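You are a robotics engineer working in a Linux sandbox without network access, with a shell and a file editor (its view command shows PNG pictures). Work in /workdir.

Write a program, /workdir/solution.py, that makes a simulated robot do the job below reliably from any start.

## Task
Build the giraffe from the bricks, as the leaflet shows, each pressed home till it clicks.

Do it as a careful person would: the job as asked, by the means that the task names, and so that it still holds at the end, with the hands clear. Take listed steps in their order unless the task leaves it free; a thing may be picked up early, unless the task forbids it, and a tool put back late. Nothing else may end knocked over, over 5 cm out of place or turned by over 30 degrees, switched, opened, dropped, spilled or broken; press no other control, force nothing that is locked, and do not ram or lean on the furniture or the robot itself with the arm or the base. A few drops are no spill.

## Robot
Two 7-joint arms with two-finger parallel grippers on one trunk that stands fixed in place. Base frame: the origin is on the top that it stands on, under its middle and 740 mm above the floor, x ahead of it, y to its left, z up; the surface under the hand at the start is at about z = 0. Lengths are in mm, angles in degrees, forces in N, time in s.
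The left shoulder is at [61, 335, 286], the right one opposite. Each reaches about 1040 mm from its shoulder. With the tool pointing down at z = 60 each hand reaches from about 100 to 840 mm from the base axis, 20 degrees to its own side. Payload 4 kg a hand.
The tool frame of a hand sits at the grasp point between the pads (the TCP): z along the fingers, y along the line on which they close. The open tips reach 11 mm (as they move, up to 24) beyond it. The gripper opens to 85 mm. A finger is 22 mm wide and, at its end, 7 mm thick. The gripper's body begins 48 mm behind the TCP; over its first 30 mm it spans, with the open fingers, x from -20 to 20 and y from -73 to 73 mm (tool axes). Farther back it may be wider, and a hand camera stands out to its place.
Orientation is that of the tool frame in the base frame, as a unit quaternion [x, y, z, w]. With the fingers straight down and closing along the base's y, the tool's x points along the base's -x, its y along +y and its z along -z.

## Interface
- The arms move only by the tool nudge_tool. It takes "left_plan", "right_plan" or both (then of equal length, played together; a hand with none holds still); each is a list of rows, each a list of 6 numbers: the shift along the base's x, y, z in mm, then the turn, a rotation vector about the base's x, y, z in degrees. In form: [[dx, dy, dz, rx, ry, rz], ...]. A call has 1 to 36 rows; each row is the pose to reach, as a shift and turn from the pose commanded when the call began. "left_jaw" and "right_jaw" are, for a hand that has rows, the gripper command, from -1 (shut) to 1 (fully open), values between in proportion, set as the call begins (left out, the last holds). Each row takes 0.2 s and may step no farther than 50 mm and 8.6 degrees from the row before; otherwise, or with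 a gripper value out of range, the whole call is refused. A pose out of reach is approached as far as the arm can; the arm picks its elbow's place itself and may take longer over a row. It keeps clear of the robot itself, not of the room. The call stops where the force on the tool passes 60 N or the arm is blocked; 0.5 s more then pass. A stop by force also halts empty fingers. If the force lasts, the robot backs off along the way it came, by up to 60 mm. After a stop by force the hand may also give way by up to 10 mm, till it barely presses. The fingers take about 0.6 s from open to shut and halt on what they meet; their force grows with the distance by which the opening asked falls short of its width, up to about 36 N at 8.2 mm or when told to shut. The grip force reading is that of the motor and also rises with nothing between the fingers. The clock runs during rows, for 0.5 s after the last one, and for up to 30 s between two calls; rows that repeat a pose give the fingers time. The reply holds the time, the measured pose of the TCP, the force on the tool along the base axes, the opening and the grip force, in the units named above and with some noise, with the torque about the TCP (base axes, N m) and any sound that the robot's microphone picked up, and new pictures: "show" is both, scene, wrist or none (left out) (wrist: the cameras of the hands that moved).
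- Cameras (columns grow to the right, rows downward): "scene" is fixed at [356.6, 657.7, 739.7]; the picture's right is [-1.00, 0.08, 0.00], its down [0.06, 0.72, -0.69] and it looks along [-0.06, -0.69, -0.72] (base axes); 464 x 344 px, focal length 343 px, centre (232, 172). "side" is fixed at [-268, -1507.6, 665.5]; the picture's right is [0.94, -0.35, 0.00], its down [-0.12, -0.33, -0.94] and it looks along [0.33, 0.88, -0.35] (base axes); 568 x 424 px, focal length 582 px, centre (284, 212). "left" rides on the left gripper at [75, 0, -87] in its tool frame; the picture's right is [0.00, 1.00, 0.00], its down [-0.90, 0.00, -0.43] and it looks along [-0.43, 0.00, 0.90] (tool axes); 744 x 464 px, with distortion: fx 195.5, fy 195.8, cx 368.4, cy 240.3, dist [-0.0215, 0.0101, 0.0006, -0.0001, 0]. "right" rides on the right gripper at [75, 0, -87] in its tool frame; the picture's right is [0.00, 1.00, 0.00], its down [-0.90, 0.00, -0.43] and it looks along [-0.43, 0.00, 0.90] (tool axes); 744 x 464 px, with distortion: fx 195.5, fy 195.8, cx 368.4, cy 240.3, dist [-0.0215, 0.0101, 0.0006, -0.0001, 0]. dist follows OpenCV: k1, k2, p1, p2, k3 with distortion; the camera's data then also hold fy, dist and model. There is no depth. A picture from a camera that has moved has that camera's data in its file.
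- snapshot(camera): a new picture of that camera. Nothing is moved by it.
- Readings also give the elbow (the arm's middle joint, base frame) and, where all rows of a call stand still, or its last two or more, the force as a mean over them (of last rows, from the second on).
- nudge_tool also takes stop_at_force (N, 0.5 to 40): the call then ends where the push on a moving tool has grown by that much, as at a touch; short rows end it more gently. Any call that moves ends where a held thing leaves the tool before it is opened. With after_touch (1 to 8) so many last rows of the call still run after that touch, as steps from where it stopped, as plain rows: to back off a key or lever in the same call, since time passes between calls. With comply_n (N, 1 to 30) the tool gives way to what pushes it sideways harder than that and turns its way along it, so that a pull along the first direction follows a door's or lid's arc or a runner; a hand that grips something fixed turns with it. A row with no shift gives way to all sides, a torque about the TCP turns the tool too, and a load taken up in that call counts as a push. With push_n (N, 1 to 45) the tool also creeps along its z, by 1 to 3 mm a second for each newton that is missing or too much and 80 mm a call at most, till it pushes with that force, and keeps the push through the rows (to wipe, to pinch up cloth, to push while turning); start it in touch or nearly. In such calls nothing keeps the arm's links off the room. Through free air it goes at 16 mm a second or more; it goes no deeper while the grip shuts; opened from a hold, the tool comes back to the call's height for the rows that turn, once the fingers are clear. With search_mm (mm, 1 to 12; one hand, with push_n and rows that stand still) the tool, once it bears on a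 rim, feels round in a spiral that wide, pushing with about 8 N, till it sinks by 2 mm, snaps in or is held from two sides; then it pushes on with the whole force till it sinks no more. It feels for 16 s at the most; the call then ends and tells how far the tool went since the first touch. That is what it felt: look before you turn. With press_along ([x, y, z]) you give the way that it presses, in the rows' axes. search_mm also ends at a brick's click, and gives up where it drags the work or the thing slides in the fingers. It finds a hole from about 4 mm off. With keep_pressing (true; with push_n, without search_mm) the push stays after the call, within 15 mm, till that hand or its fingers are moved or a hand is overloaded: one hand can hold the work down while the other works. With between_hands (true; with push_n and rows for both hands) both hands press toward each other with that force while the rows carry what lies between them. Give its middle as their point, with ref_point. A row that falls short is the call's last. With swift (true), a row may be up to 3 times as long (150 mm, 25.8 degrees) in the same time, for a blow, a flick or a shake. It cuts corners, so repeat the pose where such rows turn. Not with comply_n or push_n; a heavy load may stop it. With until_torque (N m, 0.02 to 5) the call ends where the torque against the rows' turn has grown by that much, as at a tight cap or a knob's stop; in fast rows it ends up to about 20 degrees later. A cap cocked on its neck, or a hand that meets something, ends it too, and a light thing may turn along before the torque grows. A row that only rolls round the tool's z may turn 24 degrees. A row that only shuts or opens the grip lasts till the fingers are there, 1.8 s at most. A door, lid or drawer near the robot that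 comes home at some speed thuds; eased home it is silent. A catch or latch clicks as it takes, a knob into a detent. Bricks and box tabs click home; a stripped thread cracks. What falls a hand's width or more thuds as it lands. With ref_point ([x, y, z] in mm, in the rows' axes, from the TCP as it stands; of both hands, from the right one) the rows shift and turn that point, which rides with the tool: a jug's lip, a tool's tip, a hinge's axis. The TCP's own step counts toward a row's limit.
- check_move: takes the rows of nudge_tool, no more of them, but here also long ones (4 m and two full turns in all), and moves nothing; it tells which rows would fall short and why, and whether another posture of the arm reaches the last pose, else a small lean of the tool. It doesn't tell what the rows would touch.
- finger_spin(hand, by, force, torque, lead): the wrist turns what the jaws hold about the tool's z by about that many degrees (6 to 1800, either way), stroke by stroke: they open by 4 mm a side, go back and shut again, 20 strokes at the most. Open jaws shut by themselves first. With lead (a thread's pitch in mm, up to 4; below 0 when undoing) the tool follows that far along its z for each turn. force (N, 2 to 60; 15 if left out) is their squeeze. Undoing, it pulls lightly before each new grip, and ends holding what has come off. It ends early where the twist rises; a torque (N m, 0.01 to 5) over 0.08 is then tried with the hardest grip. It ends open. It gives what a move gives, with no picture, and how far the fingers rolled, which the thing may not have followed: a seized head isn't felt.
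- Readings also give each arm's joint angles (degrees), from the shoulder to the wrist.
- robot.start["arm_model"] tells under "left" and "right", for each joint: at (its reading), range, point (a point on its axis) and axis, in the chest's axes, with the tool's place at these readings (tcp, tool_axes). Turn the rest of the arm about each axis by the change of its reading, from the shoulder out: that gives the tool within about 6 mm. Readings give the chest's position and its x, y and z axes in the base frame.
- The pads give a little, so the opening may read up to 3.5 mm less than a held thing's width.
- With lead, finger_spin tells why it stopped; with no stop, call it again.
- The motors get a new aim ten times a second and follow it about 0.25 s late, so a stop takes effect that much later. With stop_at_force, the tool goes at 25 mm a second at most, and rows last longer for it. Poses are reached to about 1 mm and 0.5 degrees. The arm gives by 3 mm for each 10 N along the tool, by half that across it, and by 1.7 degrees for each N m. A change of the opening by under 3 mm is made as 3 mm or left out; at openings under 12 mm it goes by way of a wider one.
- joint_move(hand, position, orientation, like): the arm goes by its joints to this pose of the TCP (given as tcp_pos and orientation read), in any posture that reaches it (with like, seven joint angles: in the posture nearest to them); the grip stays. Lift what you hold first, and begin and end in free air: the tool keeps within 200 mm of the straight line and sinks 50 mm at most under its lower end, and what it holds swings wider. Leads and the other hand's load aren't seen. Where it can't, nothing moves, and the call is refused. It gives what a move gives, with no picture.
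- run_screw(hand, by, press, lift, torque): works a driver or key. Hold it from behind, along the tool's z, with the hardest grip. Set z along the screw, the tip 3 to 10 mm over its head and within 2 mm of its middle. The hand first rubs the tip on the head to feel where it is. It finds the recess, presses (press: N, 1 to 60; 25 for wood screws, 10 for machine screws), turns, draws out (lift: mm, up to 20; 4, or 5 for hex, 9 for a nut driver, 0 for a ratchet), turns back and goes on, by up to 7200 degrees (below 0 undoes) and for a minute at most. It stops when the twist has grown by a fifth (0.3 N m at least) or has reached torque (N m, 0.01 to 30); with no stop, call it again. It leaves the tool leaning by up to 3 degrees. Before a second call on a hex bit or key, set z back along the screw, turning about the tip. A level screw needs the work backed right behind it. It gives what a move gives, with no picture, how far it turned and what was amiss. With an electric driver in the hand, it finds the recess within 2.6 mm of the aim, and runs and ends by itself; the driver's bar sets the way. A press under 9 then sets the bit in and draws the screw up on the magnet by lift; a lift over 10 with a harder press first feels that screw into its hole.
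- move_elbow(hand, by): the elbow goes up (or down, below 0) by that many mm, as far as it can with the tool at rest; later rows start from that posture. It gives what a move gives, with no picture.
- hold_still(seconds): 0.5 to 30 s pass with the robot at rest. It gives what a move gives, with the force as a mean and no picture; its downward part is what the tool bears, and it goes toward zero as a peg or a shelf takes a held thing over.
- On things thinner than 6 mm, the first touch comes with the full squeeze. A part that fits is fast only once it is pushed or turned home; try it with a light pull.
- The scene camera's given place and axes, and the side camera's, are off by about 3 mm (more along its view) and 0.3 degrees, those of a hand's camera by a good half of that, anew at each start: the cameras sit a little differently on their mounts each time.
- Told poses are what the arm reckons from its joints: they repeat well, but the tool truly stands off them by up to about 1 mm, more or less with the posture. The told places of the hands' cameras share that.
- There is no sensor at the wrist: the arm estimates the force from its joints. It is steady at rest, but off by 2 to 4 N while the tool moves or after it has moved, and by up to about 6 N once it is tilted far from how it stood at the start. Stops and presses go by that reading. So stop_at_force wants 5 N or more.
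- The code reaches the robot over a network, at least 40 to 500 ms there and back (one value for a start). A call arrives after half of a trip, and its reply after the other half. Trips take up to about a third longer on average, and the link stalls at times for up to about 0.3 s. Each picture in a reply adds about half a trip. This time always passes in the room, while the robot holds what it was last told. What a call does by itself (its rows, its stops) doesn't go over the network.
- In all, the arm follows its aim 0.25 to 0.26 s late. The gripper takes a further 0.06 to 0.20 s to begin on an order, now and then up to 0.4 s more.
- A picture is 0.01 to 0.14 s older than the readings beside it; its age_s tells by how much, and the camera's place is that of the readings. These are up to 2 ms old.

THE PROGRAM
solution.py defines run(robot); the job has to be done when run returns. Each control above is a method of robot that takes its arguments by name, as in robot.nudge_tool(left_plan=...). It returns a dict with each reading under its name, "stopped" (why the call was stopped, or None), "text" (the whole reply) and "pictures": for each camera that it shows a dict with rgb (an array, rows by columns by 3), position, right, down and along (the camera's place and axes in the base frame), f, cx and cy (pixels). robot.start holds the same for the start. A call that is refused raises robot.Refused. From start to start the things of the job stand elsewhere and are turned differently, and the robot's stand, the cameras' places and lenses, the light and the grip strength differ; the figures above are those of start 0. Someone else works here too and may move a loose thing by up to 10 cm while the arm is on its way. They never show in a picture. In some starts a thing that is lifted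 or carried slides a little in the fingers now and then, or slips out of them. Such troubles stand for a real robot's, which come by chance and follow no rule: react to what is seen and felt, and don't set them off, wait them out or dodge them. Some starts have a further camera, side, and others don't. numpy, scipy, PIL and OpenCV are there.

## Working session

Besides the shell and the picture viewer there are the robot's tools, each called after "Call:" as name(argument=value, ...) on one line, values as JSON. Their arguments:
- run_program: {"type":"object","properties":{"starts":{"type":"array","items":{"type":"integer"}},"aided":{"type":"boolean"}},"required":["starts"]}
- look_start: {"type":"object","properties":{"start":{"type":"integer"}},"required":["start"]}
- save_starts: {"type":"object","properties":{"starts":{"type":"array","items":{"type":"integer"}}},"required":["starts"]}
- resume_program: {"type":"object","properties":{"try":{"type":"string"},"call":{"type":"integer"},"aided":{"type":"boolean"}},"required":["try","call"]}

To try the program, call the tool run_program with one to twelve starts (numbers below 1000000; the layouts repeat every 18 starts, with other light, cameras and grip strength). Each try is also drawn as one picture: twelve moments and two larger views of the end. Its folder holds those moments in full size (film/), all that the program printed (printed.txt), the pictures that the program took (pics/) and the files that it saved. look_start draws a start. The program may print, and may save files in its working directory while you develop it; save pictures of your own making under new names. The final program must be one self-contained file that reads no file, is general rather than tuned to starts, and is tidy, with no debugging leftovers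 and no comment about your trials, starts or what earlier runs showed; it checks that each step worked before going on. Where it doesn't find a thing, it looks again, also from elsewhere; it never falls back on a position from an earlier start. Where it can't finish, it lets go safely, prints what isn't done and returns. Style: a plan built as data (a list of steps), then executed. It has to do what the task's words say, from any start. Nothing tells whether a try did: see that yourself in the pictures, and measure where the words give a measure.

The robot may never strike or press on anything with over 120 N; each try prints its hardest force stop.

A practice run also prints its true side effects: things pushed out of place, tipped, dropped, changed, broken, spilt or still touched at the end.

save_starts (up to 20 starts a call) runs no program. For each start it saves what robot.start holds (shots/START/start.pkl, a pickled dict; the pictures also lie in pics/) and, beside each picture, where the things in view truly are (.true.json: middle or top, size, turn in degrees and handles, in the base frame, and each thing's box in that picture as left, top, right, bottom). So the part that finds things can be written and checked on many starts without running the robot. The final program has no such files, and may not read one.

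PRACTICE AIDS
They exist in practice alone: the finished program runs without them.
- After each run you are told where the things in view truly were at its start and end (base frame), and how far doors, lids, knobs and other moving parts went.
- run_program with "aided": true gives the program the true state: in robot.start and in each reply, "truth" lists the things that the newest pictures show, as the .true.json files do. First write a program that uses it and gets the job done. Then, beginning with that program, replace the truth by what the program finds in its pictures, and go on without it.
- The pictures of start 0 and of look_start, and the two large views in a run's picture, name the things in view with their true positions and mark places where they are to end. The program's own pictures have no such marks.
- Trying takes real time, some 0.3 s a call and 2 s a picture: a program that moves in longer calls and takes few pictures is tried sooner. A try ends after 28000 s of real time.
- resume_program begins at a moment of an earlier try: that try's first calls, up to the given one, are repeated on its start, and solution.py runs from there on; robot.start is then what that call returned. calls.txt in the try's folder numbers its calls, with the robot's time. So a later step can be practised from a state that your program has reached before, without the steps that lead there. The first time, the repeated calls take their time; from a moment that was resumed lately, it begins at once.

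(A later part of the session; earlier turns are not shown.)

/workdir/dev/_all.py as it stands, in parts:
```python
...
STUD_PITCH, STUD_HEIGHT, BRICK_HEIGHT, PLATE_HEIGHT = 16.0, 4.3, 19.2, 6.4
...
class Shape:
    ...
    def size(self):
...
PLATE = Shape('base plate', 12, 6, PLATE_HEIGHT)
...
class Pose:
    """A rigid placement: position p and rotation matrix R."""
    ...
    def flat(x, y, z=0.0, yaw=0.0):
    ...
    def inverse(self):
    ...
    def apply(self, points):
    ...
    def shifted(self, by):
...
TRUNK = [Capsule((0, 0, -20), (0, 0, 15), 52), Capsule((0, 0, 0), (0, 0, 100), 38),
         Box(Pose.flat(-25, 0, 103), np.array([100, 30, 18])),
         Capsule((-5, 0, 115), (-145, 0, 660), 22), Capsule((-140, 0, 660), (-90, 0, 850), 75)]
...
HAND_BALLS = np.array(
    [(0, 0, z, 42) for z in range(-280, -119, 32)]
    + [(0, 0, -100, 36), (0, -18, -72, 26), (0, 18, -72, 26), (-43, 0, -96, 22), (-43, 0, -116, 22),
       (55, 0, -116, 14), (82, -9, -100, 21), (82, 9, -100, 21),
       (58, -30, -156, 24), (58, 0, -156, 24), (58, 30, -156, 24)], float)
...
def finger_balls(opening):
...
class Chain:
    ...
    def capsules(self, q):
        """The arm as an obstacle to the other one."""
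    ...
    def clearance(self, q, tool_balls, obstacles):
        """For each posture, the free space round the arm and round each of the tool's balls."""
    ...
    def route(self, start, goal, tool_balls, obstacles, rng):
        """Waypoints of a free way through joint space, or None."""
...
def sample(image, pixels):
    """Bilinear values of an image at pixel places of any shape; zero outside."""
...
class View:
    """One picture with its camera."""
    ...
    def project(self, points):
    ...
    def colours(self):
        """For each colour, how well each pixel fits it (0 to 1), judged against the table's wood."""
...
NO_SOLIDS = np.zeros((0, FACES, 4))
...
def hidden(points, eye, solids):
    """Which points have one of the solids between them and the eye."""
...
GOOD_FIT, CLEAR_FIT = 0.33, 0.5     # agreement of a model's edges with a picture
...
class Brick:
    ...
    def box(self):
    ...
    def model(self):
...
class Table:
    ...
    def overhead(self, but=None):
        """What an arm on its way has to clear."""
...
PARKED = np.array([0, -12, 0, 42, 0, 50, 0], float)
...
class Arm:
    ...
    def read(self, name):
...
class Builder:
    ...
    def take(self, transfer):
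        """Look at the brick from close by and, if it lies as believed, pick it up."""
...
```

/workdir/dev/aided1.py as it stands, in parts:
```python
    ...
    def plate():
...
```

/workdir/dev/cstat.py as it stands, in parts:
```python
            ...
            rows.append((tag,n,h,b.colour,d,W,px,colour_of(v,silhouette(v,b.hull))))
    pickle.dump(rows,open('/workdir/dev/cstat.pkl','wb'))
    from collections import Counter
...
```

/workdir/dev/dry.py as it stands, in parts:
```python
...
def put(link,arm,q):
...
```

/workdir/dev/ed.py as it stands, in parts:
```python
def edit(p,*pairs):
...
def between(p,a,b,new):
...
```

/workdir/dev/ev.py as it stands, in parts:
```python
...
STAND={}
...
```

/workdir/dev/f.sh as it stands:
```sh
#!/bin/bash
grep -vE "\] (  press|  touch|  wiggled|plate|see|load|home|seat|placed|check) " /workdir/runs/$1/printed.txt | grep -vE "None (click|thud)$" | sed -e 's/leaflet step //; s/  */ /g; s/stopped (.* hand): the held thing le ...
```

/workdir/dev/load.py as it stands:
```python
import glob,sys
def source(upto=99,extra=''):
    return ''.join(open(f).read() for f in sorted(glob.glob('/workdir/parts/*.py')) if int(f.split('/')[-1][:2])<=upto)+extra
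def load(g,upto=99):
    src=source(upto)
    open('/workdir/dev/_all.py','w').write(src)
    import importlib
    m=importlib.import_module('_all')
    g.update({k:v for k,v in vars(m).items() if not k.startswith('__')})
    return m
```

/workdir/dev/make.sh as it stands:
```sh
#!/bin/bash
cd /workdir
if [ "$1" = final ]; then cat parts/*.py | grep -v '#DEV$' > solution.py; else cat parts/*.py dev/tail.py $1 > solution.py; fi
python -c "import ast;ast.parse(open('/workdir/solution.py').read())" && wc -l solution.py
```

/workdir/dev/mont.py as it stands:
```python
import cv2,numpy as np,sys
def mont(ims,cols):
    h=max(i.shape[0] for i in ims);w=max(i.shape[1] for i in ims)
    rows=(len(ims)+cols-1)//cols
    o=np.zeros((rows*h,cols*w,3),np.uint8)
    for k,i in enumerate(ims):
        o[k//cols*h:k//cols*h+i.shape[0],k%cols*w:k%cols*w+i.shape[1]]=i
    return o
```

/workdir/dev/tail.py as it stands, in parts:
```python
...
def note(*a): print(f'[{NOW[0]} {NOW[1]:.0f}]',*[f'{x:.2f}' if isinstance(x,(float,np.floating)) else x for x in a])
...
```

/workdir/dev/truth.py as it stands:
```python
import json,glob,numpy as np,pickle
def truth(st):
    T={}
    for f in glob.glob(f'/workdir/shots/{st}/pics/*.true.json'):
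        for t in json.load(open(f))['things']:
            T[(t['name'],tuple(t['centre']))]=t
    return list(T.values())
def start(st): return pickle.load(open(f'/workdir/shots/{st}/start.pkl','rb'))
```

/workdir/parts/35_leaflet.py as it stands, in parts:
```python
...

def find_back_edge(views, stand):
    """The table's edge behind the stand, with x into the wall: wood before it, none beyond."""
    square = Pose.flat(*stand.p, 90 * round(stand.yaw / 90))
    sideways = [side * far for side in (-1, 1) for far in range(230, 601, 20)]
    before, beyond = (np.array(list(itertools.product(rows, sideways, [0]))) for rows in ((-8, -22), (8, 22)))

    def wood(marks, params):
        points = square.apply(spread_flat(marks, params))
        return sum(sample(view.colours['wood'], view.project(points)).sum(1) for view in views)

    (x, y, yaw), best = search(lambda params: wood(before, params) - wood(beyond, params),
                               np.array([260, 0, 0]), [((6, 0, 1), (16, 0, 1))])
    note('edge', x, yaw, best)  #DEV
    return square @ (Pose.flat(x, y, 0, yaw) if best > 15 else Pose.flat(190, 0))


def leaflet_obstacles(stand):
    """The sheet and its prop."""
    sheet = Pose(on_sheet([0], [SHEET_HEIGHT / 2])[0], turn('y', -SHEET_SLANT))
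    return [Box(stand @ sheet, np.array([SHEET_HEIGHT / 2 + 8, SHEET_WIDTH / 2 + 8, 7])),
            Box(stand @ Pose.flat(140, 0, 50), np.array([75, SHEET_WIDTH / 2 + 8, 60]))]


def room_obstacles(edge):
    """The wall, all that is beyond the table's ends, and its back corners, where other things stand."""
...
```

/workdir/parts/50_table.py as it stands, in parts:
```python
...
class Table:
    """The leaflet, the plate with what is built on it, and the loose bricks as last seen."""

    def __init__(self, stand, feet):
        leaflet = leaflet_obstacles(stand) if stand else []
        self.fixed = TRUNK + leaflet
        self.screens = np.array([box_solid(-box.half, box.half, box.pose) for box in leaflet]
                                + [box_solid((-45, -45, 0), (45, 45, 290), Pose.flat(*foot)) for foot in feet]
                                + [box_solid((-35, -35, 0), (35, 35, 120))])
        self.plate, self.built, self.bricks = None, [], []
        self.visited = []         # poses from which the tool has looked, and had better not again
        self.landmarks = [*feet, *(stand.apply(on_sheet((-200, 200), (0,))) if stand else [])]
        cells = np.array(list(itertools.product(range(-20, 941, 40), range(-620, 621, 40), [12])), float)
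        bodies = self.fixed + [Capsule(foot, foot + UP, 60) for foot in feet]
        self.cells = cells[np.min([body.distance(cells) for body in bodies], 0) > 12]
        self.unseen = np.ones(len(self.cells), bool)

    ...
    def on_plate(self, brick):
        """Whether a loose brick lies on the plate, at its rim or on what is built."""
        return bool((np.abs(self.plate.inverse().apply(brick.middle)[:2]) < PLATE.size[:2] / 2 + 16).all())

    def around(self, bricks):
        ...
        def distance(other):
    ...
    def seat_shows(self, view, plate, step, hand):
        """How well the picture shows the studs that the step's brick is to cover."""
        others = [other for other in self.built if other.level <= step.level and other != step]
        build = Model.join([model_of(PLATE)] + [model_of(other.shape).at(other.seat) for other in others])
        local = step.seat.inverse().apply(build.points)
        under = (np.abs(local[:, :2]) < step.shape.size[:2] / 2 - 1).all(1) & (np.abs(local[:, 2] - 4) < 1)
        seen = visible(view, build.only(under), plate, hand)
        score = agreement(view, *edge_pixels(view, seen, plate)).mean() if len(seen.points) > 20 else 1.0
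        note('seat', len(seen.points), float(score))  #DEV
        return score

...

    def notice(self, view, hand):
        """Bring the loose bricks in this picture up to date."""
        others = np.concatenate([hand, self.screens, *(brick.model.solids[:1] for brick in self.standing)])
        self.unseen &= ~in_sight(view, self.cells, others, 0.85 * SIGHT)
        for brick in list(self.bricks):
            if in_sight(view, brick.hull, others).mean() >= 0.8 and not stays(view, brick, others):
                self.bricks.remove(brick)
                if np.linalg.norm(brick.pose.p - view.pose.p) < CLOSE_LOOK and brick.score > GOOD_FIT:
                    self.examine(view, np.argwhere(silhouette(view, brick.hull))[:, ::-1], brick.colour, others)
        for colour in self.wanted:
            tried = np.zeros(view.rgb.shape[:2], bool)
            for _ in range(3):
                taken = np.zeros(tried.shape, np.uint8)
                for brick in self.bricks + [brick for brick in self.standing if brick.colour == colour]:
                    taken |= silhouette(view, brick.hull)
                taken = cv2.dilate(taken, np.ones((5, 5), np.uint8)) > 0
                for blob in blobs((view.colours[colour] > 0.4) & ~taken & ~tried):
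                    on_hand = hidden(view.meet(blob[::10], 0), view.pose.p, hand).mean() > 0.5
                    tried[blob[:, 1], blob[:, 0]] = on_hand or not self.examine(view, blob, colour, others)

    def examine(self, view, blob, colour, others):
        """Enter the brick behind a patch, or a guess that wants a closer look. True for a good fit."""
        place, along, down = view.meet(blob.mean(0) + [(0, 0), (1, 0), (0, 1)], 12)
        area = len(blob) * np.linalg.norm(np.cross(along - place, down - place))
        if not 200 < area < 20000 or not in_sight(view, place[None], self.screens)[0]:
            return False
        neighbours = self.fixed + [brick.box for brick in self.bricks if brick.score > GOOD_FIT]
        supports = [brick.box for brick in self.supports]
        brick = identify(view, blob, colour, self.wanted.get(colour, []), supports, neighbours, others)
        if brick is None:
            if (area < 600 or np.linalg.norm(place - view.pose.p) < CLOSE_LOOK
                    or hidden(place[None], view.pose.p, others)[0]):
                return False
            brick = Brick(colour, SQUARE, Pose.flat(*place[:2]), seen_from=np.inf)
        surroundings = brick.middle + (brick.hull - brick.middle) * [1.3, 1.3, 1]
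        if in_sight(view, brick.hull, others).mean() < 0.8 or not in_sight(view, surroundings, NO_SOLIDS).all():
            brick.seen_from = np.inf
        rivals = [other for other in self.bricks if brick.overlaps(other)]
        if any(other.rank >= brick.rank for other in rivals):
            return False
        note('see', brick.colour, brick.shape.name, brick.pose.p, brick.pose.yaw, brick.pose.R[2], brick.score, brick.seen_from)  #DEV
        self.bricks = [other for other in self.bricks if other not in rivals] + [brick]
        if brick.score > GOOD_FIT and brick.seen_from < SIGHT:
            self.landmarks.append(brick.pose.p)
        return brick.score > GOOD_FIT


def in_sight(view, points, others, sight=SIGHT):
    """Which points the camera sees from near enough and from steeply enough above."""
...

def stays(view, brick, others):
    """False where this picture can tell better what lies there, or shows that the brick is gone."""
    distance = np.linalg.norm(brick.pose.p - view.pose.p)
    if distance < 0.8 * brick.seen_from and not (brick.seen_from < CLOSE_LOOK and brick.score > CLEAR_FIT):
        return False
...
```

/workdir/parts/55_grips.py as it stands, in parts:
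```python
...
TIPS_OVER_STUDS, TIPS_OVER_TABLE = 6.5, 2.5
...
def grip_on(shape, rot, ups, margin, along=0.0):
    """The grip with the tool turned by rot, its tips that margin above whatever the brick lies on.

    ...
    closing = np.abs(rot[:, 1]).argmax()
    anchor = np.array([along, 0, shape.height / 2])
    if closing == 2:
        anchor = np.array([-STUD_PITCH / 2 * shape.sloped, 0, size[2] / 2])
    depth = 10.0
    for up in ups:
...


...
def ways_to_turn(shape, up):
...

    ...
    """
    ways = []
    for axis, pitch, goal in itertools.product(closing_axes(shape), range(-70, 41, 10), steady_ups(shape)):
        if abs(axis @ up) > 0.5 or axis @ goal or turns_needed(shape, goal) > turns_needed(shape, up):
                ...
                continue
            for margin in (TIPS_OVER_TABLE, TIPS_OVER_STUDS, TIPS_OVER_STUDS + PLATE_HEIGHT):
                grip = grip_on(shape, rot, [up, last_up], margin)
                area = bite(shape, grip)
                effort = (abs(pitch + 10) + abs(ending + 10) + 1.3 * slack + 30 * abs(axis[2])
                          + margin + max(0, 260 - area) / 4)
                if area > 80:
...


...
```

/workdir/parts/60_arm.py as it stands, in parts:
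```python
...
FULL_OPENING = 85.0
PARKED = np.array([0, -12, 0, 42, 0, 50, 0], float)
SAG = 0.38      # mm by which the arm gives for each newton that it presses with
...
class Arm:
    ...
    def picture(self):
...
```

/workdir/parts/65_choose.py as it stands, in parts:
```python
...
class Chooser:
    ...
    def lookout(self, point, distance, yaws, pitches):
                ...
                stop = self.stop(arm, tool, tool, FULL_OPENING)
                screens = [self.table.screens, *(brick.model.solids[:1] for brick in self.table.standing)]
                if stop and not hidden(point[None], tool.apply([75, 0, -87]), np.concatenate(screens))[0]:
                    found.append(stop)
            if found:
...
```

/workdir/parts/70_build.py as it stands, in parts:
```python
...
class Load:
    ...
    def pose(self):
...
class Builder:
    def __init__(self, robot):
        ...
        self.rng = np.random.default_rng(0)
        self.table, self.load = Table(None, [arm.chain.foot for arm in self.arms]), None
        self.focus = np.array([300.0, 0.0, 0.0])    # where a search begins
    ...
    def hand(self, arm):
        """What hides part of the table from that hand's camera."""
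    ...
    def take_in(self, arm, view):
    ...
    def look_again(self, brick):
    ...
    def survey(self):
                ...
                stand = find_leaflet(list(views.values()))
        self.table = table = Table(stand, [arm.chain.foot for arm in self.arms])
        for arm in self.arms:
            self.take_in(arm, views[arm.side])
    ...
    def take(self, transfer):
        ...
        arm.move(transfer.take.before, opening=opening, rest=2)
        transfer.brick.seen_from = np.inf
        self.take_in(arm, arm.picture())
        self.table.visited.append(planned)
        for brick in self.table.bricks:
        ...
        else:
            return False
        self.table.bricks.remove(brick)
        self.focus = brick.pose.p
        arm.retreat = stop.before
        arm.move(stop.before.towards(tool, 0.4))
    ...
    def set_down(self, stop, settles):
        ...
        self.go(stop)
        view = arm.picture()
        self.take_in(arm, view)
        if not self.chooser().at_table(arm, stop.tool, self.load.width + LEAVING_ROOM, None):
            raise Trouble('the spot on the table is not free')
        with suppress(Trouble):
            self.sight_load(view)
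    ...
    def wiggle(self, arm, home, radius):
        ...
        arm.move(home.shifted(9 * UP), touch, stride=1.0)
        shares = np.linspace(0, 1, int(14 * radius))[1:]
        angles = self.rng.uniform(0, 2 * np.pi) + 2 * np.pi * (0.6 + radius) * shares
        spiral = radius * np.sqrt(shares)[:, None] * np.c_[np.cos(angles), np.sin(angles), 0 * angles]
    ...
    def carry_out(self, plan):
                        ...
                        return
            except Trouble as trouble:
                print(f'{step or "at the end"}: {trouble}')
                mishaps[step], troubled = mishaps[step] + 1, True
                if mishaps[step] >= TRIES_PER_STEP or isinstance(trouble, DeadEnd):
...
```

View /workdir/view/a.png

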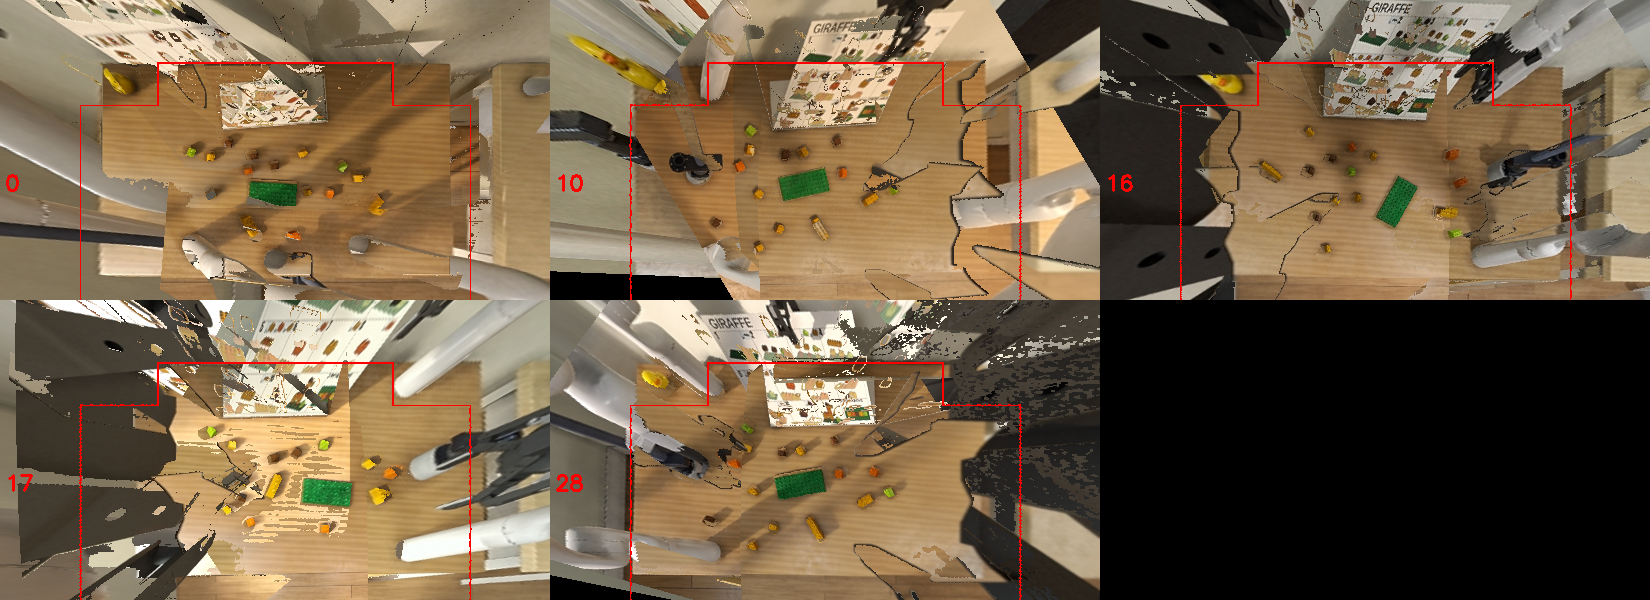

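```bash
cd /workdir/dev; cat > /tmp/e8.py <<'EOF'
import sys; sys.path.insert(0,'/workdir/dev')
from ed import *
between('35_leaflet.py','def find_back_edge','def leaflet_obstacles','''def find_back_edge(views, stand):
    """The table's edge behind the stand, with x into the wall: wood before it, none beyond."""
    square = Pose.flat(*stand.p, 90 * round(stand.yaw / 90))
    sideways = [side * far for side in (-1, 1) for far in range(230, 601, 20)]

    def wood(*depths):
        points = square.apply(list(itertools.product(depths, sideways, [0])))
        return sum(sample(view.colours['wood'], view.project(points)).sum() for view in views)

    best, depth = max((wood(x - 22, x - 8) - wood(x + 8, x + 22), x) for x in range(164, 360, 6))
    note('edge', depth, best)  #DEV
    return square @ Pose.flat(depth if best > 15 else 190, 0)


''')
edit('55_grips.py',
('''    anchor = np.array([along, 0, shape.height / 2])
    if closing == 2:
        anchor = np.array([-STUD_PITCH / 2 * shape.sloped, 0, size[2] / 2])
''','''    anchor = np.array([along, 0, shape.height / 2])
    if closing == 2:
        anchor += [-STUD_PITCH / 2 * shape.sloped, 0, STUD_HEIGHT / 2]
'''),
('''            for margin in (TIPS_OVER_TABLE, TIPS_OVER_STUDS, TIPS_OVER_STUDS + PLATE_HEIGHT):
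                grip = grip_on(shape, rot, [up, last_up], margin)
''','''            for margin, along in itertools.product(margins, {0} if axis[0] else {0, end, -end}):
                grip = grip_on(shape, rot, [up, last_up], margin, along)
'''),
("+ margin + max(0, 260 - area) / 4)","+ margin + abs(along) + max(0, 260 - area) / 4)"),
('''    ways = []
    for axis, pitch, goal''','''    margins = TIPS_OVER_TABLE, TIPS_OVER_STUDS, TIPS_OVER_STUDS + PLATE_HEIGHT
    ways, end = [], (shape.length / 2 - 1) * STUD_PITCH
    for axis, pitch, goal'''))
edit('60_arm.py',("np.array([0, -12, 0, 42","np.array([4, -12, 0, 42"))
edit('50_table.py',
('''    def __init__(self, stand, feet):
        leaflet = leaflet_obstacles(stand) if stand else []
        self.fixed = TRUNK + leaflet
''','''    def __init__(self, feet, stand=None, back_edge=None):
        leaflet = leaflet_obstacles(stand) if stand else []
        self.room = room_obstacles(back_edge) if back_edge else []
        self.fixed = TRUNK + leaflet + self.room
'''),
("        self.visited = []         # poses from which the tool has looked, and had better not again","        self.visited = []   # poses from which a hand has looked already; a new one shows more"),
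('''        return bool((np.abs(self.plate.inverse().apply(brick.middle)[:2]) < PLATE.size[:2] / 2 + 16).all())
''','''        return bool(self.plate) and all(abs(self.plate.inverse().apply(brick.middle)[:2]) < PLATE.size[:2] / 2 + 16)
'''),
('''    def notice(self, view, hand):
        """Bring the loose bricks in this picture up to date."""
        others = np.concatenate([hand, self.screens, *(brick.model.solids[:1] for brick in self.standing)])
''','''    def covers(self, hand=NO_SOLIDS):
        """The solids that may hide a loose brick."""
        return np.concatenate([hand, self.screens, *(brick.model.solids[:1] for brick in self.standing)])

    def notice(self, view, hand):
        """Bring the loose bricks in this picture up to date."""
        others = self.covers(hand)
'''),
("            if in_sight(view, brick.hull, others).mean() >= 0.8 and not stays(view, brick, others):","            if brick in self.bricks and shows(view, brick, others) and not stays(view, brick, others):"),
('''        if not 200 < area < 20000 or not in_sight(view, place[None], self.screens)[0]:
''','''        if (not 200 < area < 20000 or not in_sight(view, place[None], self.screens)[0]
                or any(box.distance(place) < 0 for box in self.room)):
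'''),
('''        if in_sight(view, brick.hull, others).mean() < 0.8 or not in_sight(view, surroundings, NO_SOLIDS).all():
''','''        share = 0.5 if brick.score > CLEAR_FIT and self.on_plate(brick) else 0.8
        if not shows(view, brick, others, share) or not in_sight(view, surroundings, NO_SOLIDS).all():
'''),
('''def stays(view''','''def shows(view, brick, others, share=0.8):
    return in_sight(view, brick.hull, others).mean() >= share


def stays(view'''),
("len(seen.points) > 20 else 1.0","len(seen.points) > 40 else 1.0"))
edit('65_choose.py',
('''                screens = [self.table.screens, *(brick.model.solids[:1] for brick in self.table.standing)]
                if stop and not hidden(point[None], tool.apply([75, 0, -87]), np.concatenate(screens))[0]:
''','''                if stop and not hidden(point[None], tool.apply([75, 0, -87]), self.table.covers())[0]:
'''))
edit('70_build.py',
("Table(None, [arm.chain.foot for arm in self.arms]), None","Table([arm.chain.foot for arm in self.arms]), None"),
("        self.table = table = Table(stand, [arm.chain.foot for arm in self.arms])\n",
"        edge = stand and find_back_edge(list(views.values()), stand)\n        self.table = table = Table([arm.chain.foot for arm in self.arms], stand, edge)\n"),
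('''        transfer.brick.seen_from = np.inf
        self.take_in(arm, arm.picture())
''','''        view = arm.picture()
        if shows(view, transfer.brick, self.table.covers(self.hand(arm))):
            transfer.brick.seen_from = np.inf
        self.take_in(arm, view)
'''),
('''                    break
        else:
            return False
''','''                    break
        else:
            if transfer.brick in self.table.bricks:
                self.look_again(transfer.brick)
            return False
'''),
('''        shares = np.linspace(0, 1, int(14 * radius))[1:]
''','''        touch = touch.shifted((touch.p - arm.pose.p) * [0.7, 0.7, 0])
        shares = np.linspace(0, 1, int(14 * radius))[1:]
'''),
('''            except Trouble as trouble:
                print(f'{step or "at the end"}: {trouble}')
''','''            except Exception as trouble:
                if not isinstance(trouble, Trouble): print(traceback.format_exc())  #DEV
                print(f'{step or "at the end"}: {trouble}')
'''))
EOF
python /tmp/e8.py; grep -n "Table(" *.py | grep -v "^_all" | head; cat dry.py | head -60
```

```text
dry.py:12:    tb=Table(stand,[a.chain.foot for a in arms])
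ev.py:23:    tb=Table(STAND[tag],[np.array([61,335,0.]),np.array([61,-335,0.])]);tb.built=built;tb.plate=P
t31.py:7:b.table=tb=Table(stand,[a.chain.foot for a in b.arms])
x_data.py:11:    b.table=tb=Table(find_leaflet(list(views.values())),[a.chain.foot for a in b.arms])
x_line.py:4:    b.table=Table(None,[a.chain.foot for a in b.arms])
import sys,time;sys.path.insert(0,'dev')
from load import *;M=load(globals());G=vars(M)
from truth import *
M.note=lambda *a:None;M.record=lambda *a:None
def kind(t):
    n=t['name'];c='lime' if 'light green' in n else n.split()[0]
    return c,(SLOPE if 'sloped' in n else FOUR if 'four' in n else SIX if 'six' in n else SQUARE)
class R: pass
def setup(st):
    s=start(st);r=R();r.start=s;link=Link(r);arms=[Arm(link,h) for h in('left','right')]
    stand=find_leaflet([View(s['pictures'][k]) for k in('scene','left','right')])
    tb=Table(stand,[a.chain.foot for a in arms])
    for t in truth(st):
        P=Pose.flat(*t['centre'][:2],0,t['yaw'])
        if 'plate' in t['name']: tb.plate=P
        else: tb.bricks.append(Brick(*kind(t),P,.6,200));tb.landmarks.append(P.p)
    return link,arms,tb
def put(link,arm,q):
    p=arm.chain.pose(q);link.readings[arm.side+'_joint angles']=q;link.readings[arm.side+'_tcp_pos']=p.p
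if __name__=='__main__':
  for st in map(int,sys.argv[1:]):
    link,arms,tb=setup(st);rng=np.random.default_rng(0);out=[];t0=time.time()
    for step in PLAN:
        for k in range(4):
            ch=Chooser(tb,arms);c=[b for b in tb.bricks if b.is_for(step)]
            if not c: out.append('unknown');tr=None;break
            o=[t for t in (ch.direct(b,step) for b in c) if t]
            tr=min(o,key=lambda t:t.cost) if o else next((t for t in (ch.relay(b,step,rng) for b in c) if t),None)
            if tr is None: out.append(f'FAIL({step},{c[0].pose.p[:2]})');tb.bricks.remove(c[0]);break
            a=tr.take.arm;put(link,a,tr.leave.q);put(link,[x for x in arms if x is not a][0],PARKED)
            pit=round(np.degrees(np.arccos(min(1,-tr.take.tool.R[2,2]))))
            if tr.settles: tr.brick.pose=tr.settles;out.append(f'({a.side[0]}{pit})')
            else:
                tb.bricks.remove(tr.brick);out.append(a.side[0].upper()+(str(pit) if pit else '')+('x' if abs(tr.leave.tool.R[:,1]@tb.plate.R[:,0])>.7 else ''));break
        tb.built.append(step)
    print(st,' '.join(out),round(time.time()-t0),flush=True)
```

```bash
cd /workdir/dev; python - <<'EOF'
s=open('dry.py').read()
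s=s.replace("tb=Table(stand,[a.chain.foot for a in arms])","tb=Table([a.chain.foot for a in arms],stand,find_back_edge([View(p) for p in s['pictures'].values()],stand))")
s=s.replace("a=tr.take.arm;put(link,a,tr.leave.q);put(link,[x for x in arms if x is not a][0],PARKED)","""a=tr.take.arm;o=[x for x in arms if x is not a][0]
            for arm,q in ((o,o.parked),(a,tr.take.q),(a,tr.leave.q)):
                oth=[x for x in arms if x is not arm][0];B=np.vstack([HAND_BALLS,finger_balls(46)]);ob=tb.overhead()+oth.chain.capsules(oth.q)
                w=arm.chain.route(arm.q,q,B,ob,rng)
                if w is None: out.append('NOWAY')
                else:
                    W=[arm.q]+w;c=min(arm.chain.clearance(np.linspace(u,v,40),B,tb.room[:3]).min() for u,v in zip(W,W[1:]))
                    if c<8: out.append(f'wall{c:.0f}')
                put(link,arm,q)""")
open('dry.py','w').write(s)
s=open('ev.py').read().replace("Table(STAND[tag],[np.array([61,335,0.]),np.array([61,-335,0.])])","Table([np.array([61,335,0.]),np.array([61,-335,0.])],STAND[tag])");open('ev.py','w').write(s)
EOF
cd ..; export OMP_NUM_THREADS=1; python dev/dry.py 0 1 2 3 4 5 6 7 8 > /tmp/a.txt & sleep 2; python dev/dry.py 9 10 11 12 13 14 15 16 17 > /tmp/b.txt; wait; cat /tmp/a.txt /tmp/b.txt
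```

```text
0 Lx Lx Lx Lx L L R R L L L R L8x L8 R 5
1 Lx R8 R R R16 L R R R L L L R16x R R 8
2 Lx Lx Rx Rx L L R R L L Lx Rx R16x L L 6
3 Rx R8 R R R (r50) R R R R R8 Lx R8 Lx L L 7
4 Rx R R R R8 R8 R R R16 L R R16x Lx L L 6
5 Lx Lx Lx Lx Lx R L L L L L8 (l30) L8 L8x L L 10
6 Lx R8 R8 Lx Lx L L L L R L R8 L8 L (r20) R 8
7 Lx Rx R Lx Lx L (l30) L L L R R R16x Rx L R 9
8 Rx L L Lx L L R R L R R L L L R 4
9 Lx Lx Lx Lx Lx L8 R R R R L L8 L8x R R 5
10 L L R Rx Rx R8 R R R L L L L8x R R 6
11 Rx Rx Rx Rx Rx L L L L L L8 L R R R 4
12 Lx Lx R16x Rx Rx R R R R8 L L R16x L L8 L 5
13 L L R R R L L L L L L R8x L L R 4
14 R Lx L8 Lx L L R R L16 R L L (l30) Lx L R 6
15 Rx R Lx Lx Lx L R R R R Rx Rx Lx L R 4
16 Rx R8 R R R R (l40) R R L L L R R R L 4
17 wall3 R Rx R16 Rx R16x R R R R8 L L L8x L8 R L 6
```

```bash
cd /workdir; dev/make.sh
```

```text
2211 solution.py
```

Call:
run_program(starts=[118,124,125,114], aided=true)

```text
start 118: the program ran to its end; ended at 850 s after 394 calls; force stops 0; side effects: none; picture: runs/018_start118/film.png
truly, at the start (base frame, mm): green base plate middle [420.0, -57.0, 5.0], turned -169.0 degrees; brown two-by-two brick middle [346.0, 60.0, 12.0], turned 82.0 degrees; brown two-by-two brick middle [68.0, -205.0, 12.0], turned 58.0 degrees; light green two-by-two brick middle [210.0, 159.0, 12.0], turned -132.0 degrees; yellow two-by-two brick middle [240.0, -308.0, 12.0], turned -63.0 degrees; yellow two-by-two brick middle [239.0, -93.0, 12.0], turned 46.0 degrees; light green two-by-two sloped brick middle [777.0, -86.0, 12.0], turned 24.0 degrees; yellow two-by-six brick middle [483.0, -234.0, 12.0], turned 122.0 degrees; yellow two-by-two sloped brick middle [207.0, 81.0, 12.0], turned -9.0 degrees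; orange two-by-two brick middle [714.0, -6.0, 12.0], turned -111.0 degrees; yellow two-by-two brick middle [319.0, -234.0, 12.0], turned -112.0 degrees; orange two-by-two brick middle [575.0, -16.0, 12.0], turned 90.0 degrees; yellow two-by-two brick middle [421.0, 70.0, 12.0], turned -57.0 degrees; orange two-by-two brick middle [164.0, 17.0, 12.0], turned -68.0 degrees; yellow two-by-four brick middle [682.0, -122.0, 12.0], turned -148.0 degrees; brown two-by-two sloped brick middle [555.0, 113.0, 12.0], turned -159.0 degrees
truly, at the end (base frame, mm): green base plate middle [428.0, -57.0, 5.0], turned -167.0 degrees; brown two-by-two brick middle [365.0, -71.0, 18.0], turned 103.0 degrees; brown two-by-two brick middle [428.0, -57.0, 18.0], turned 103.0 degrees; light green two-by-two brick middle [490.0, -43.0, 18.0], turned -167.0 degrees; yellow two-by-two brick middle [428.0, -57.0, 76.0], turned -77.0 degrees; yellow two-by-two brick middle [428.0, -57.0, 37.0], turned 13.0 degrees; light green two-by-two sloped brick middle [490.0, -43.0, 37.0], turned 13.0 degrees; yellow two-by-six brick middle [397.0, -64.0, 57.0], turned -167.0 degrees; yellow two-by-two sloped brick middle [365.0, -71.0, 76.0], turned -167.0 degrees; orange two-by-two brick middle [428.0, -57.0, 133.0], turned -167.0 degrees; yellow two-by-two brick middle [428.0, -57.0, 114.0], turned -77.0 degrees; orange two-by-two brick middle [428.0, -57.0, 95.0], turned 103.0 degrees; yellow two-by-two brick middle [365.0, -71.0, 37.0], turned -77.0 degrees; orange two-by-two brick middle [397.0, -64.0, 76.0], turned -77.0 degrees; yellow two-by-four brick middle [444.0, -54.0, 153.0], turned -167.0 degrees; brown two-by-two sloped brick middle [428.0, -57.0, 172.0], turned 13.0 degrees

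start 124: the program ran to its end; ended at 914 s after 440 calls; force stops 0; side effects: none; picture: runs/018_start124/film.png
truly, at the start (base frame, mm): green base plate middle [401.0, 119.0, 5.0], turned -118.0 degrees; brown two-by-two brick middle [659.0, -50.0, 12.0], turned 66.0 degrees; brown two-by-two brick middle [742.0, -1.0, 12.0], turned -110.0 degrees; light green two-by-two brick middle [582.0, 0.0, 12.0], turned -91.0 degrees; yellow two-by-two brick middle [497.0, -63.0, 12.0], turned -113.0 degrees; yellow two-by-two brick middle [751.0, -155.0, 12.0], turned -133.0 degrees; light green two-by-two sloped brick middle [182.0, 242.0, 12.0], turned -70.0 degrees; yellow two-by-six brick middle [900.0, 1.0, 12.0], turned 142.0 degrees; yellow two-by-two sloped brick middle [643.0, 117.0, 12.0], turned 149.0 degrees; orange two-by-two brick middle [196.0, -68.0, 12.0], turned 174.0 degrees; yellow two-by-two brick middle [673.0, 308.0, 12.0], turned -81.0 degrees; orange two-by-two brick middle [163.0, 41.0, 12.0], turned 118.0 degrees; yellow two-by-two brick middle [556.0, 104.0, 12.0], turned -97.0 degrees; orange two-by-two brick middle [583.0, -99.0, 12.0], turned 41.0 degrees; yellow two-by-four brick middle [213.0, 160.0, 12.0], turned -11.0 degrees; brown two-by-two sloped brick middle [712.0, 188.0, 12.0], turned 159.0 degrees
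truly, at the end (base frame, mm): green base plate middle [402.0, 121.0, 5.0], turned -118.0 degrees; brown two-by-two brick middle [372.0, 65.0, 18.0], turned 62.0 degrees; brown two-by-two brick middle [402.0, 121.0, 18.0], turned -118.0 degrees; light green two-by-two brick middle [433.0, 178.0, 18.0], turned -118.0 degrees; yellow two-by-two brick middle [403.0, 121.0, 37.0], turned -118.0 degrees; yellow two-by-two brick middle [403.0, 121.0, 114.0], turned -118.0 degrees; light green two-by-two sloped brick middle [433.0, 178.0, 37.0], turned 62.0 degrees; yellow two-by-six brick middle [388.0, 93.0, 57.0], turned 62.0 degrees; yellow two-by-two sloped brick middle [373.0, 65.0, 76.0], turned -118.0 degrees; orange two-by-two brick middle [388.0, 93.0, 76.0], turned -118.0 degrees; yellow two-by-two brick middle [403.0, 121.0, 76.0], turned -118.0 degrees; orange two-by-two brick middle [403.0, 121.0, 95.0], turned 152.0 degrees; yellow two-by-two brick middle [372.0, 65.0, 37.0], turned -118.0 degrees; orange two-by-two brick middle [403.0, 121.0, 133.0], turned 62.0 degrees; yellow two-by-four brick middle [411.0, 135.0, 153.0], turned 62.0 degrees; brown two-by-two sloped brick middle [403.0, 121.0, 172.0], turned 62.0 degrees

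start 125: the program ran to its end; ended at 929 s after 415 calls; force stops 0; side effects: none; picture: runs/018_start125/film.png
truly, at the start (base frame, mm): green base plate middle [384.0, 96.0, 5.0], turned 174.0 degrees; brown two-by-two brick middle [590.0, -47.0, 12.0], turned 8.0 degrees; brown two-by-two brick middle [500.0, -68.0, 12.0], turned 144.0 degrees; light green two-by-two brick middle [839.0, -155.0, 12.0], turned -151.0 degrees; yellow two-by-two brick middle [709.0, 43.0, 12.0], turned -153.0 degrees; yellow two-by-two brick middle [778.0, 46.0, 12.0], turned 36.0 degrees; light green two-by-two sloped brick middle [392.0, -96.0, 12.0], turned 168.0 degrees; yellow two-by-six brick middle [595.0, 65.0, 12.0], turned 66.0 degrees; yellow two-by-two sloped brick middle [759.0, -102.0, 12.0], turned 78.0 degrees; orange two-by-two brick middle [394.0, 240.0, 12.0], turned 83.0 degrees; yellow two-by-two brick middle [782.0, 156.0, 12.0], turned 131.0 degrees; orange two-by-two brick middle [135.0, 25.0, 12.0], turned -9.0 degrees; yellow two-by-two brick middle [219.0, -17.0, 12.0], turned -137.0 degrees; orange two-by-two brick middle [691.0, 209.0, 12.0], turned 109.0 degrees; yellow two-by-four brick middle [187.0, 112.0, 12.0], turned -63.0 degrees; brown two-by-two sloped brick middle [721.0, 108.0, 12.0], turned -107.0 degrees
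truly, at the end (base frame, mm): green base plate middle [388.0, 97.0, 5.0], turned 176.0 degrees; brown two-by-two brick middle [388.0, 97.0, 18.0], turned -4.0 degrees; brown two-by-two brick middle [451.0, 92.0, 18.0], turned 176.0 degrees; light green two-by-two brick middle [324.0, 102.0, 18.0], turned -4.0 degrees; yellow two-by-two brick middle [388.0, 97.0, 76.0], turned 176.0 degrees; yellow two-by-two brick middle [388.0, 97.0, 37.0], turned 86.0 degrees; light green two-by-two sloped brick middle [324.0, 102.0, 37.0], turned 176.0 degrees; yellow two-by-six brick middle [420.0, 94.0, 57.0], turned -4.0 degrees; yellow two-by-two sloped brick middle [451.0, 92.0, 76.0], turned -4.0 degrees; orange two-by-two brick middle [420.0, 94.0, 76.0], turned 86.0 degrees; yellow two-by-two brick middle [388.0, 97.0, 114.0], turned 176.0 degrees; orange two-by-two brick middle [388.0, 97.0, 133.0], turned -4.0 degrees; yellow two-by-two brick middle [452.0, 92.0, 37.0], turned 176.0 degrees; orange two-by-two brick middle [388.0, 97.0, 95.0], turned 86.0 degrees; yellow two-by-four brick middle [372.0, 98.0, 153.0], turned -4.0 degrees; brown two-by-two sloped brick middle [388.0, 97.0, 172.0], turned 176.0 degrees

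start 114: the program ran to its end; ended at 906 s after 431 calls; force stops 0; side effects: none; picture: runs/018_start114/film.png
truly, at the start (base frame, mm): green base plate middle [137.0, -88.0, 5.0], turned 72.0 degrees; brown two-by-two brick middle [382.0, -57.0, 12.0], turned 152.0 degrees; brown two-by-two brick middle [209.0, 316.0, 12.0], turned 171.0 degrees; light green two-by-two brick middle [32.0, 89.0, 12.0], turned 120.0 degrees; yellow two-by-two brick middle [308.0, 74.0, 12.0], turned 154.0 degrees; yellow two-by-two brick middle [203.0, 127.0, 12.0], turned 147.0 degrees; light green two-by-two sloped brick middle [211.0, 63.0, 12.0], turned 81.0 degrees; yellow two-by-six brick middle [331.0, 247.0, 12.0], turned -98.0 degrees; yellow two-by-two sloped brick middle [257.0, -32.0, 12.0], turned 152.0 degrees; orange two-by-two brick middle [396.0, -164.0, 12.0], turned -110.0 degrees; yellow two-by-two brick middle [242.0, 407.0, 12.0], turned -57.0 degrees; orange two-by-two brick middle [197.0, -394.0, 12.0], turned 164.0 degrees; yellow two-by-two brick middle [285.0, 136.0, 12.0], turned -89.0 degrees; orange two-by-two brick middle [443.0, 23.0, 12.0], turned 70.0 degrees; yellow two-by-four brick middle [299.0, -313.0, 12.0], turned 155.0 degrees; brown two-by-two sloped brick middle [20.0, 257.0, 12.0], turned -88.0 degrees
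truly, at the end (base frame, mm): green base plate middle [140.0, -88.0, 5.0], turned 74.0 degrees; brown two-by-two brick middle [123.0, -150.0, 18.0], turned 164.0 degrees; brown two-by-two brick middle [140.0, -88.0, 18.0], turned 164.0 degrees; light green two-by-two brick middle [158.0, -27.0, 18.0], turned 74.0 degrees; yellow two-by-two brick middle [123.0, -150.0, 37.0], turned 74.0 degrees; yellow two-by-two brick middle [140.0, -88.0, 76.0], turned 164.0 degrees; light green two-by-two sloped brick middle [158.0, -27.0, 37.0], turned 74.0 degrees; yellow two-by-six brick middle [132.0, -119.0, 57.0], turned -106.0 degrees; yellow two-by-two sloped brick middle [123.0, -150.0, 76.0], turned -106.0 degrees; orange two-by-two brick middle [132.0, -119.0, 76.0], turned -106.0 degrees; yellow two-by-two brick middle [141.0, -88.0, 114.0], turned 164.0 degrees; orange two-by-two brick middle [141.0, -89.0, 133.0], turned 164.0 degrees; yellow two-by-two brick middle [140.0, -88.0, 37.0], turned -106.0 degrees; orange two-by-two brick middle [141.0, -88.0, 95.0], turned 74.0 degrees; yellow two-by-four brick middle [145.0, -73.0, 153.0], turned 74.0 degrees; brown two-by-two sloped brick middle [141.0, -89.0, 172.0], turned 74.0 degrees
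```

```bash
cd /workdir; ls runs/018_start118; for s in 118 124 125 114; do echo == $s; dev/f.sh 018_start$s 130 | grep -vE "transfer.*to None" ; done
```

```text
calls.txt
film
film.png
out.pkl
pics
printed.txt
solution.py
== 118
[0 0] edge 254 30.80
[0 0] look_at [660. -60. 12.] 300 right
[4 20] look_at [ 100. -140. 12.] 300 right
[40 103] !! nudge_tool stopped in row 3 (left hand): the held thing left the tool; the commanded pose is now the measured one None
2, brown 2x2 brick: stopped in row 3 (left hand): the held thing left the tool; the commanded pose is now the measured one
[42 106] look_at [418.85 -57.64 39.2 ] 210 left
[46 116] transfer 2, brown 2x2 brick left [418.68 -58.56 10.57] tool z [-0.03 0.17 -0.98] to [300. 60. 0.] [ 0.12 0.12 -0.98]
[54 149] lift 0.39 0.76
[132 308] !! nudge_tool None click, click
[218 476] lift 0.68 0.46
[271 594] lift 0.68 0.43
The giraffe is built.
[394 850] cpu 89.42
 
== 124
[0 0] edge 212 49.67
[0 0] look_at [ 100. -100. 12.] 300 right
[4 21] look_at [700. 180. 12.] 300 left
[8 33] look_at [ 780. -140. 12.] 300 left
[29 83] look_at [ 580. -260. 12.] 280 None
[29 83] look_at [820. 500. 12.] 280 left
[31 87] look_at [420. 500. 12.] 280 left
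[33 91] look_at [ 500. -260. 12.] 280 None
[33 91] look_at [ 660. -260. 12.] 280 None
[33 91] look_at [ 420. -260. 12.] 280 None
[33 91] look_at [100. 500. 12.] 280 left
[35 98] look_at [ 340. -260. 12.] 280 None
[35 98] look_at [ 940. -380. 12.] 280 right
[40 115] look_at [100. 260. 12.] 280 right
[43 122] look_at [660. 580. 12.] 280 left
[50 140] look_at [-20. 340. 12.] 280 left
[55 152] look_at [ 121.71 -102.84 11.64] 200 left
[59 160] look_at [742.66 -2.12 11.71] 200 left
[165 376] transfer 4, yellow 2x6 brick left [900.59 -1.3 -0.07] tool z [ 0.51 -0.4 -0.77] to [540. 20. 0.] [-0.45 -0.45 -0.77]
5, yellow sloped brick: the brick has slid too far in the fingers
[270 574] look_at [403.02 119.98 96.8 ] 210 left
[429 881] lift 0.43 0.35
The giraffe is built.
[440 914] cpu 122.43
 
== 125
[0 0] edge 218 55.20
[0 0] look_at [ 100. -100. 12.] 300 right
[4 20] look_at [780. 100. 12.] 300 right
[6 29] look_at [100. 500. 12.] 300 left
[55 137] lift 0.75 0.30
[64 158] look_at [ 820. -220. 12.] 280 right
2, lime 2x2 brick: the plate is not where it was
[87 211] look_at [384.64 98.04 39.2 ] 210 right
[321 717] lift 0.48 0.36
[351 785] lift 0.52 0.44
The giraffe is built.
[415 929] cpu 91.07
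 
== 114
[0 0] edge 236 91.71
[0 0] look_at [180. -20. 12.] 300 right
[4 18] look_at [ 180. -500. 12.] 300 right
[7 30] look_at [100. 500. 12.] 300 left
[348 714] transfer 10, brown sloped brick right [ 19.98 257.52 -0.15] tool z [-0.01 0.34 -0.94] to [ 304.92 -100. 0. ] [-0.34 0. -
[361 747] !! joint_move SLIP
10, brown sloped brick: SLIP
[363 749] look_at [140.38 -88.74 173.6 ] 210 right
[367 760] transfer 10, brown sloped brick right [ 73.88 237.75 0.05] tool z [ 0.41 0.28 -0.87] to [ 296.52 -103.48 0. ] [-0.35 -0.
[372 781] transfer 10, brown sloped brick right [ 64.43 227.22 15.85] tool z [ 0.39 0.31 -0.87] to [ 317.88 -100. 15.9 ] [-0.5 0. 
[387 816] transfer 10, brown sloped brick left [317.82 -99.56 15.79] tool z [-0. -0. -1.] to [303.48 -96.52 0. ] [-0.61 -0.61 -0.5
The giraffe is built.
[431 906] cpu 102.94
 
```

View /workdir/runs/018_start114/film.png

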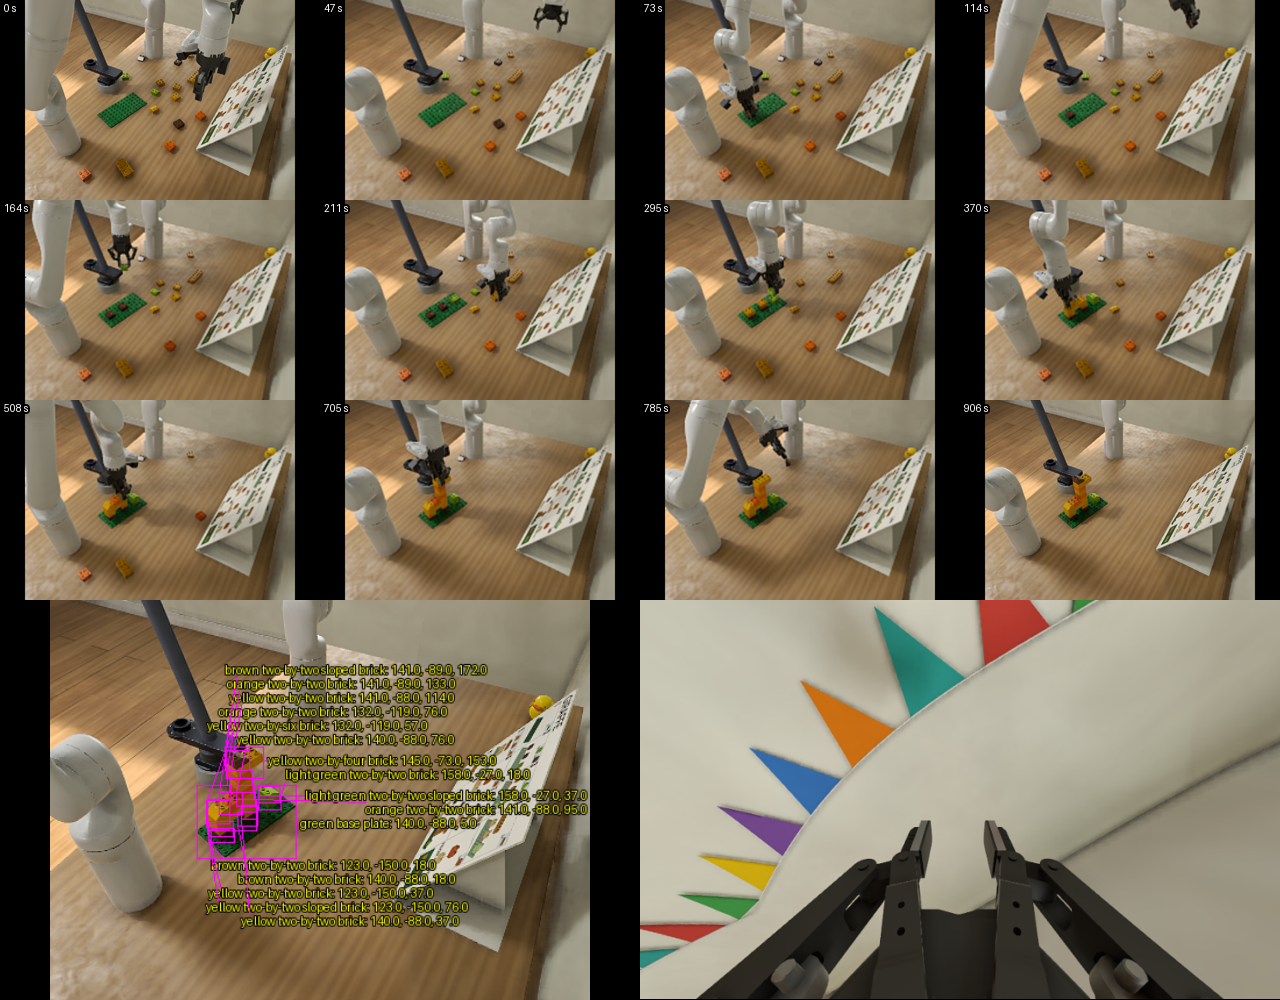

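```bash
cd /workdir; grep -E "^\[(5[0-9]|6[0-9]|7[0-9]|8[0-2]|12[5-9]|13[0-4]) " runs/018_start118/printed.txt | grep -v " see " | cut -c1-140; echo;  grep -E "^\[(7[0-9]|8[0-8]) " runs/018_start125/printed.txt | cut -c1-150; cd dev; python pics.py 018_start125 $(grep -B3 "not where" ../runs/018_start125/printed.txt | grep -o "^\[[0-9]*" | tail -1 | tr -d '['):0,0,744,464
```

```text
[54 149] lift 0.39 0.76
[58 155] plate [420.68 -55.48  -0.08] [ 0.24 -0.11 11.53] 94.64 0.66 [0.66]
[58 155] placed [-0.34 -0.18  3.1 ] 0.68 brown
[61 163]   press -3.00 0.78 [-1.13 -1.24  7.91] -1
[62 166]   press -8.11 -0.02 [-3.64  0.65 16.1 ] -1
[63 168]   press -13.22 -0.12 [-5.82  2.99 25.  ] -1
[64 170]   press -18.33 -0.22 [-6.82  3.78 33.04] -1
[65 173]   press -23.26 -0.32 [-7.09  4.64 39.64] -1
[66 174]   press -25.67 -0.42 [-7.41  6.05 44.49] -1
[69 179] transfer leaflet step 2, lime 2x2 brick right [207.1  157.58  -0.01] tool z [ 0.  0. -1.] to None [ 0.  0. -1.]
[82 207] plate [423.88 -57.78  -0.35] [ 0.25 -0.23 11.5 ] 95.00 0.75 [0.75]
[82 207] load [-0.27 -0.89 30.08] 0.69 free [ 0.1  -0.02 -0.01] [-0.17 -0.4  -0.11] 0.69 1.00
[82 207] home [-2.    1.73 60.94] [-0.14 -0.22  0.32] tips [6.63 6.63] -0.01 dz -0.17 0.00
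[82 207] seat 88 0.58
[127 293] plate [419.06 -60.26  -0.08] [-0.06 -0.24 11.86] 72.92 0.72 [0.72]
[127 293] load [ 0.72 -1.06 30.51] 0.74 free [ 0.15 -0.07 -0.22] [-0.11 -0.05 -0.01] 0.74 1.00
[127 293] home [ 0.04  0.3  11.97] [-0.09 -0.07  0.07] tips [7.06 7.06] 0.07 dz -0.52 -0.08
[128 298]   touch [-0.24  1.63  5.47] [-0.7 -0.5  6.5]
[129 302]   wiggled [ 1.06 -0.67  3.37] [ 0.9 -1.2  4.3]
[130 304]   press -3.00 2.17 [-1.48  1.04 10.56] -1
[131 306]   press -5.56 0.27 [-1.57 -0.25 11.25] -1
[132 308] !! nudge_tool None click, click
[132 308]   press -8.11 -0.43 [-4.15 -0.57 16.08] 1

[75 189] plate [384.64  98.04   0.52] [ -0.13   1.02 173.83] 58.65 0.66 [0.66]
[75 189] load [-1.73  0.51 33.12] 0.81 free [ 0.11 -0.1  -0.13] [-0.12 -0.21  0.14] 0.81 0.99
[75 189] home [-1.24 -1.57 60.91] [-0.13  0.11 -0.34] tips [ 6.74 12.81] -0.06 dz -0.41 0.00
[75 189] seat 48 0.66
[82 200] see yellow 2x4 brick [185.28 110.56  -0.05] 117.17 [ 0. -0.  1.] 0.73 241.15
[82 200] load [-2.34  0.64 33.24] 0.81 free [ 0.1  -0.09 -0.19] [-0.01 -0.12  0.03] 0.81 1.00
[87 211] see lime 2x2 brick [260.1  260.78  -0.14] -0.19 [-0. -0.  1.] 0.74 189.61
[87 211] look_at [384.64  98.04  39.2 ] 210 right
```

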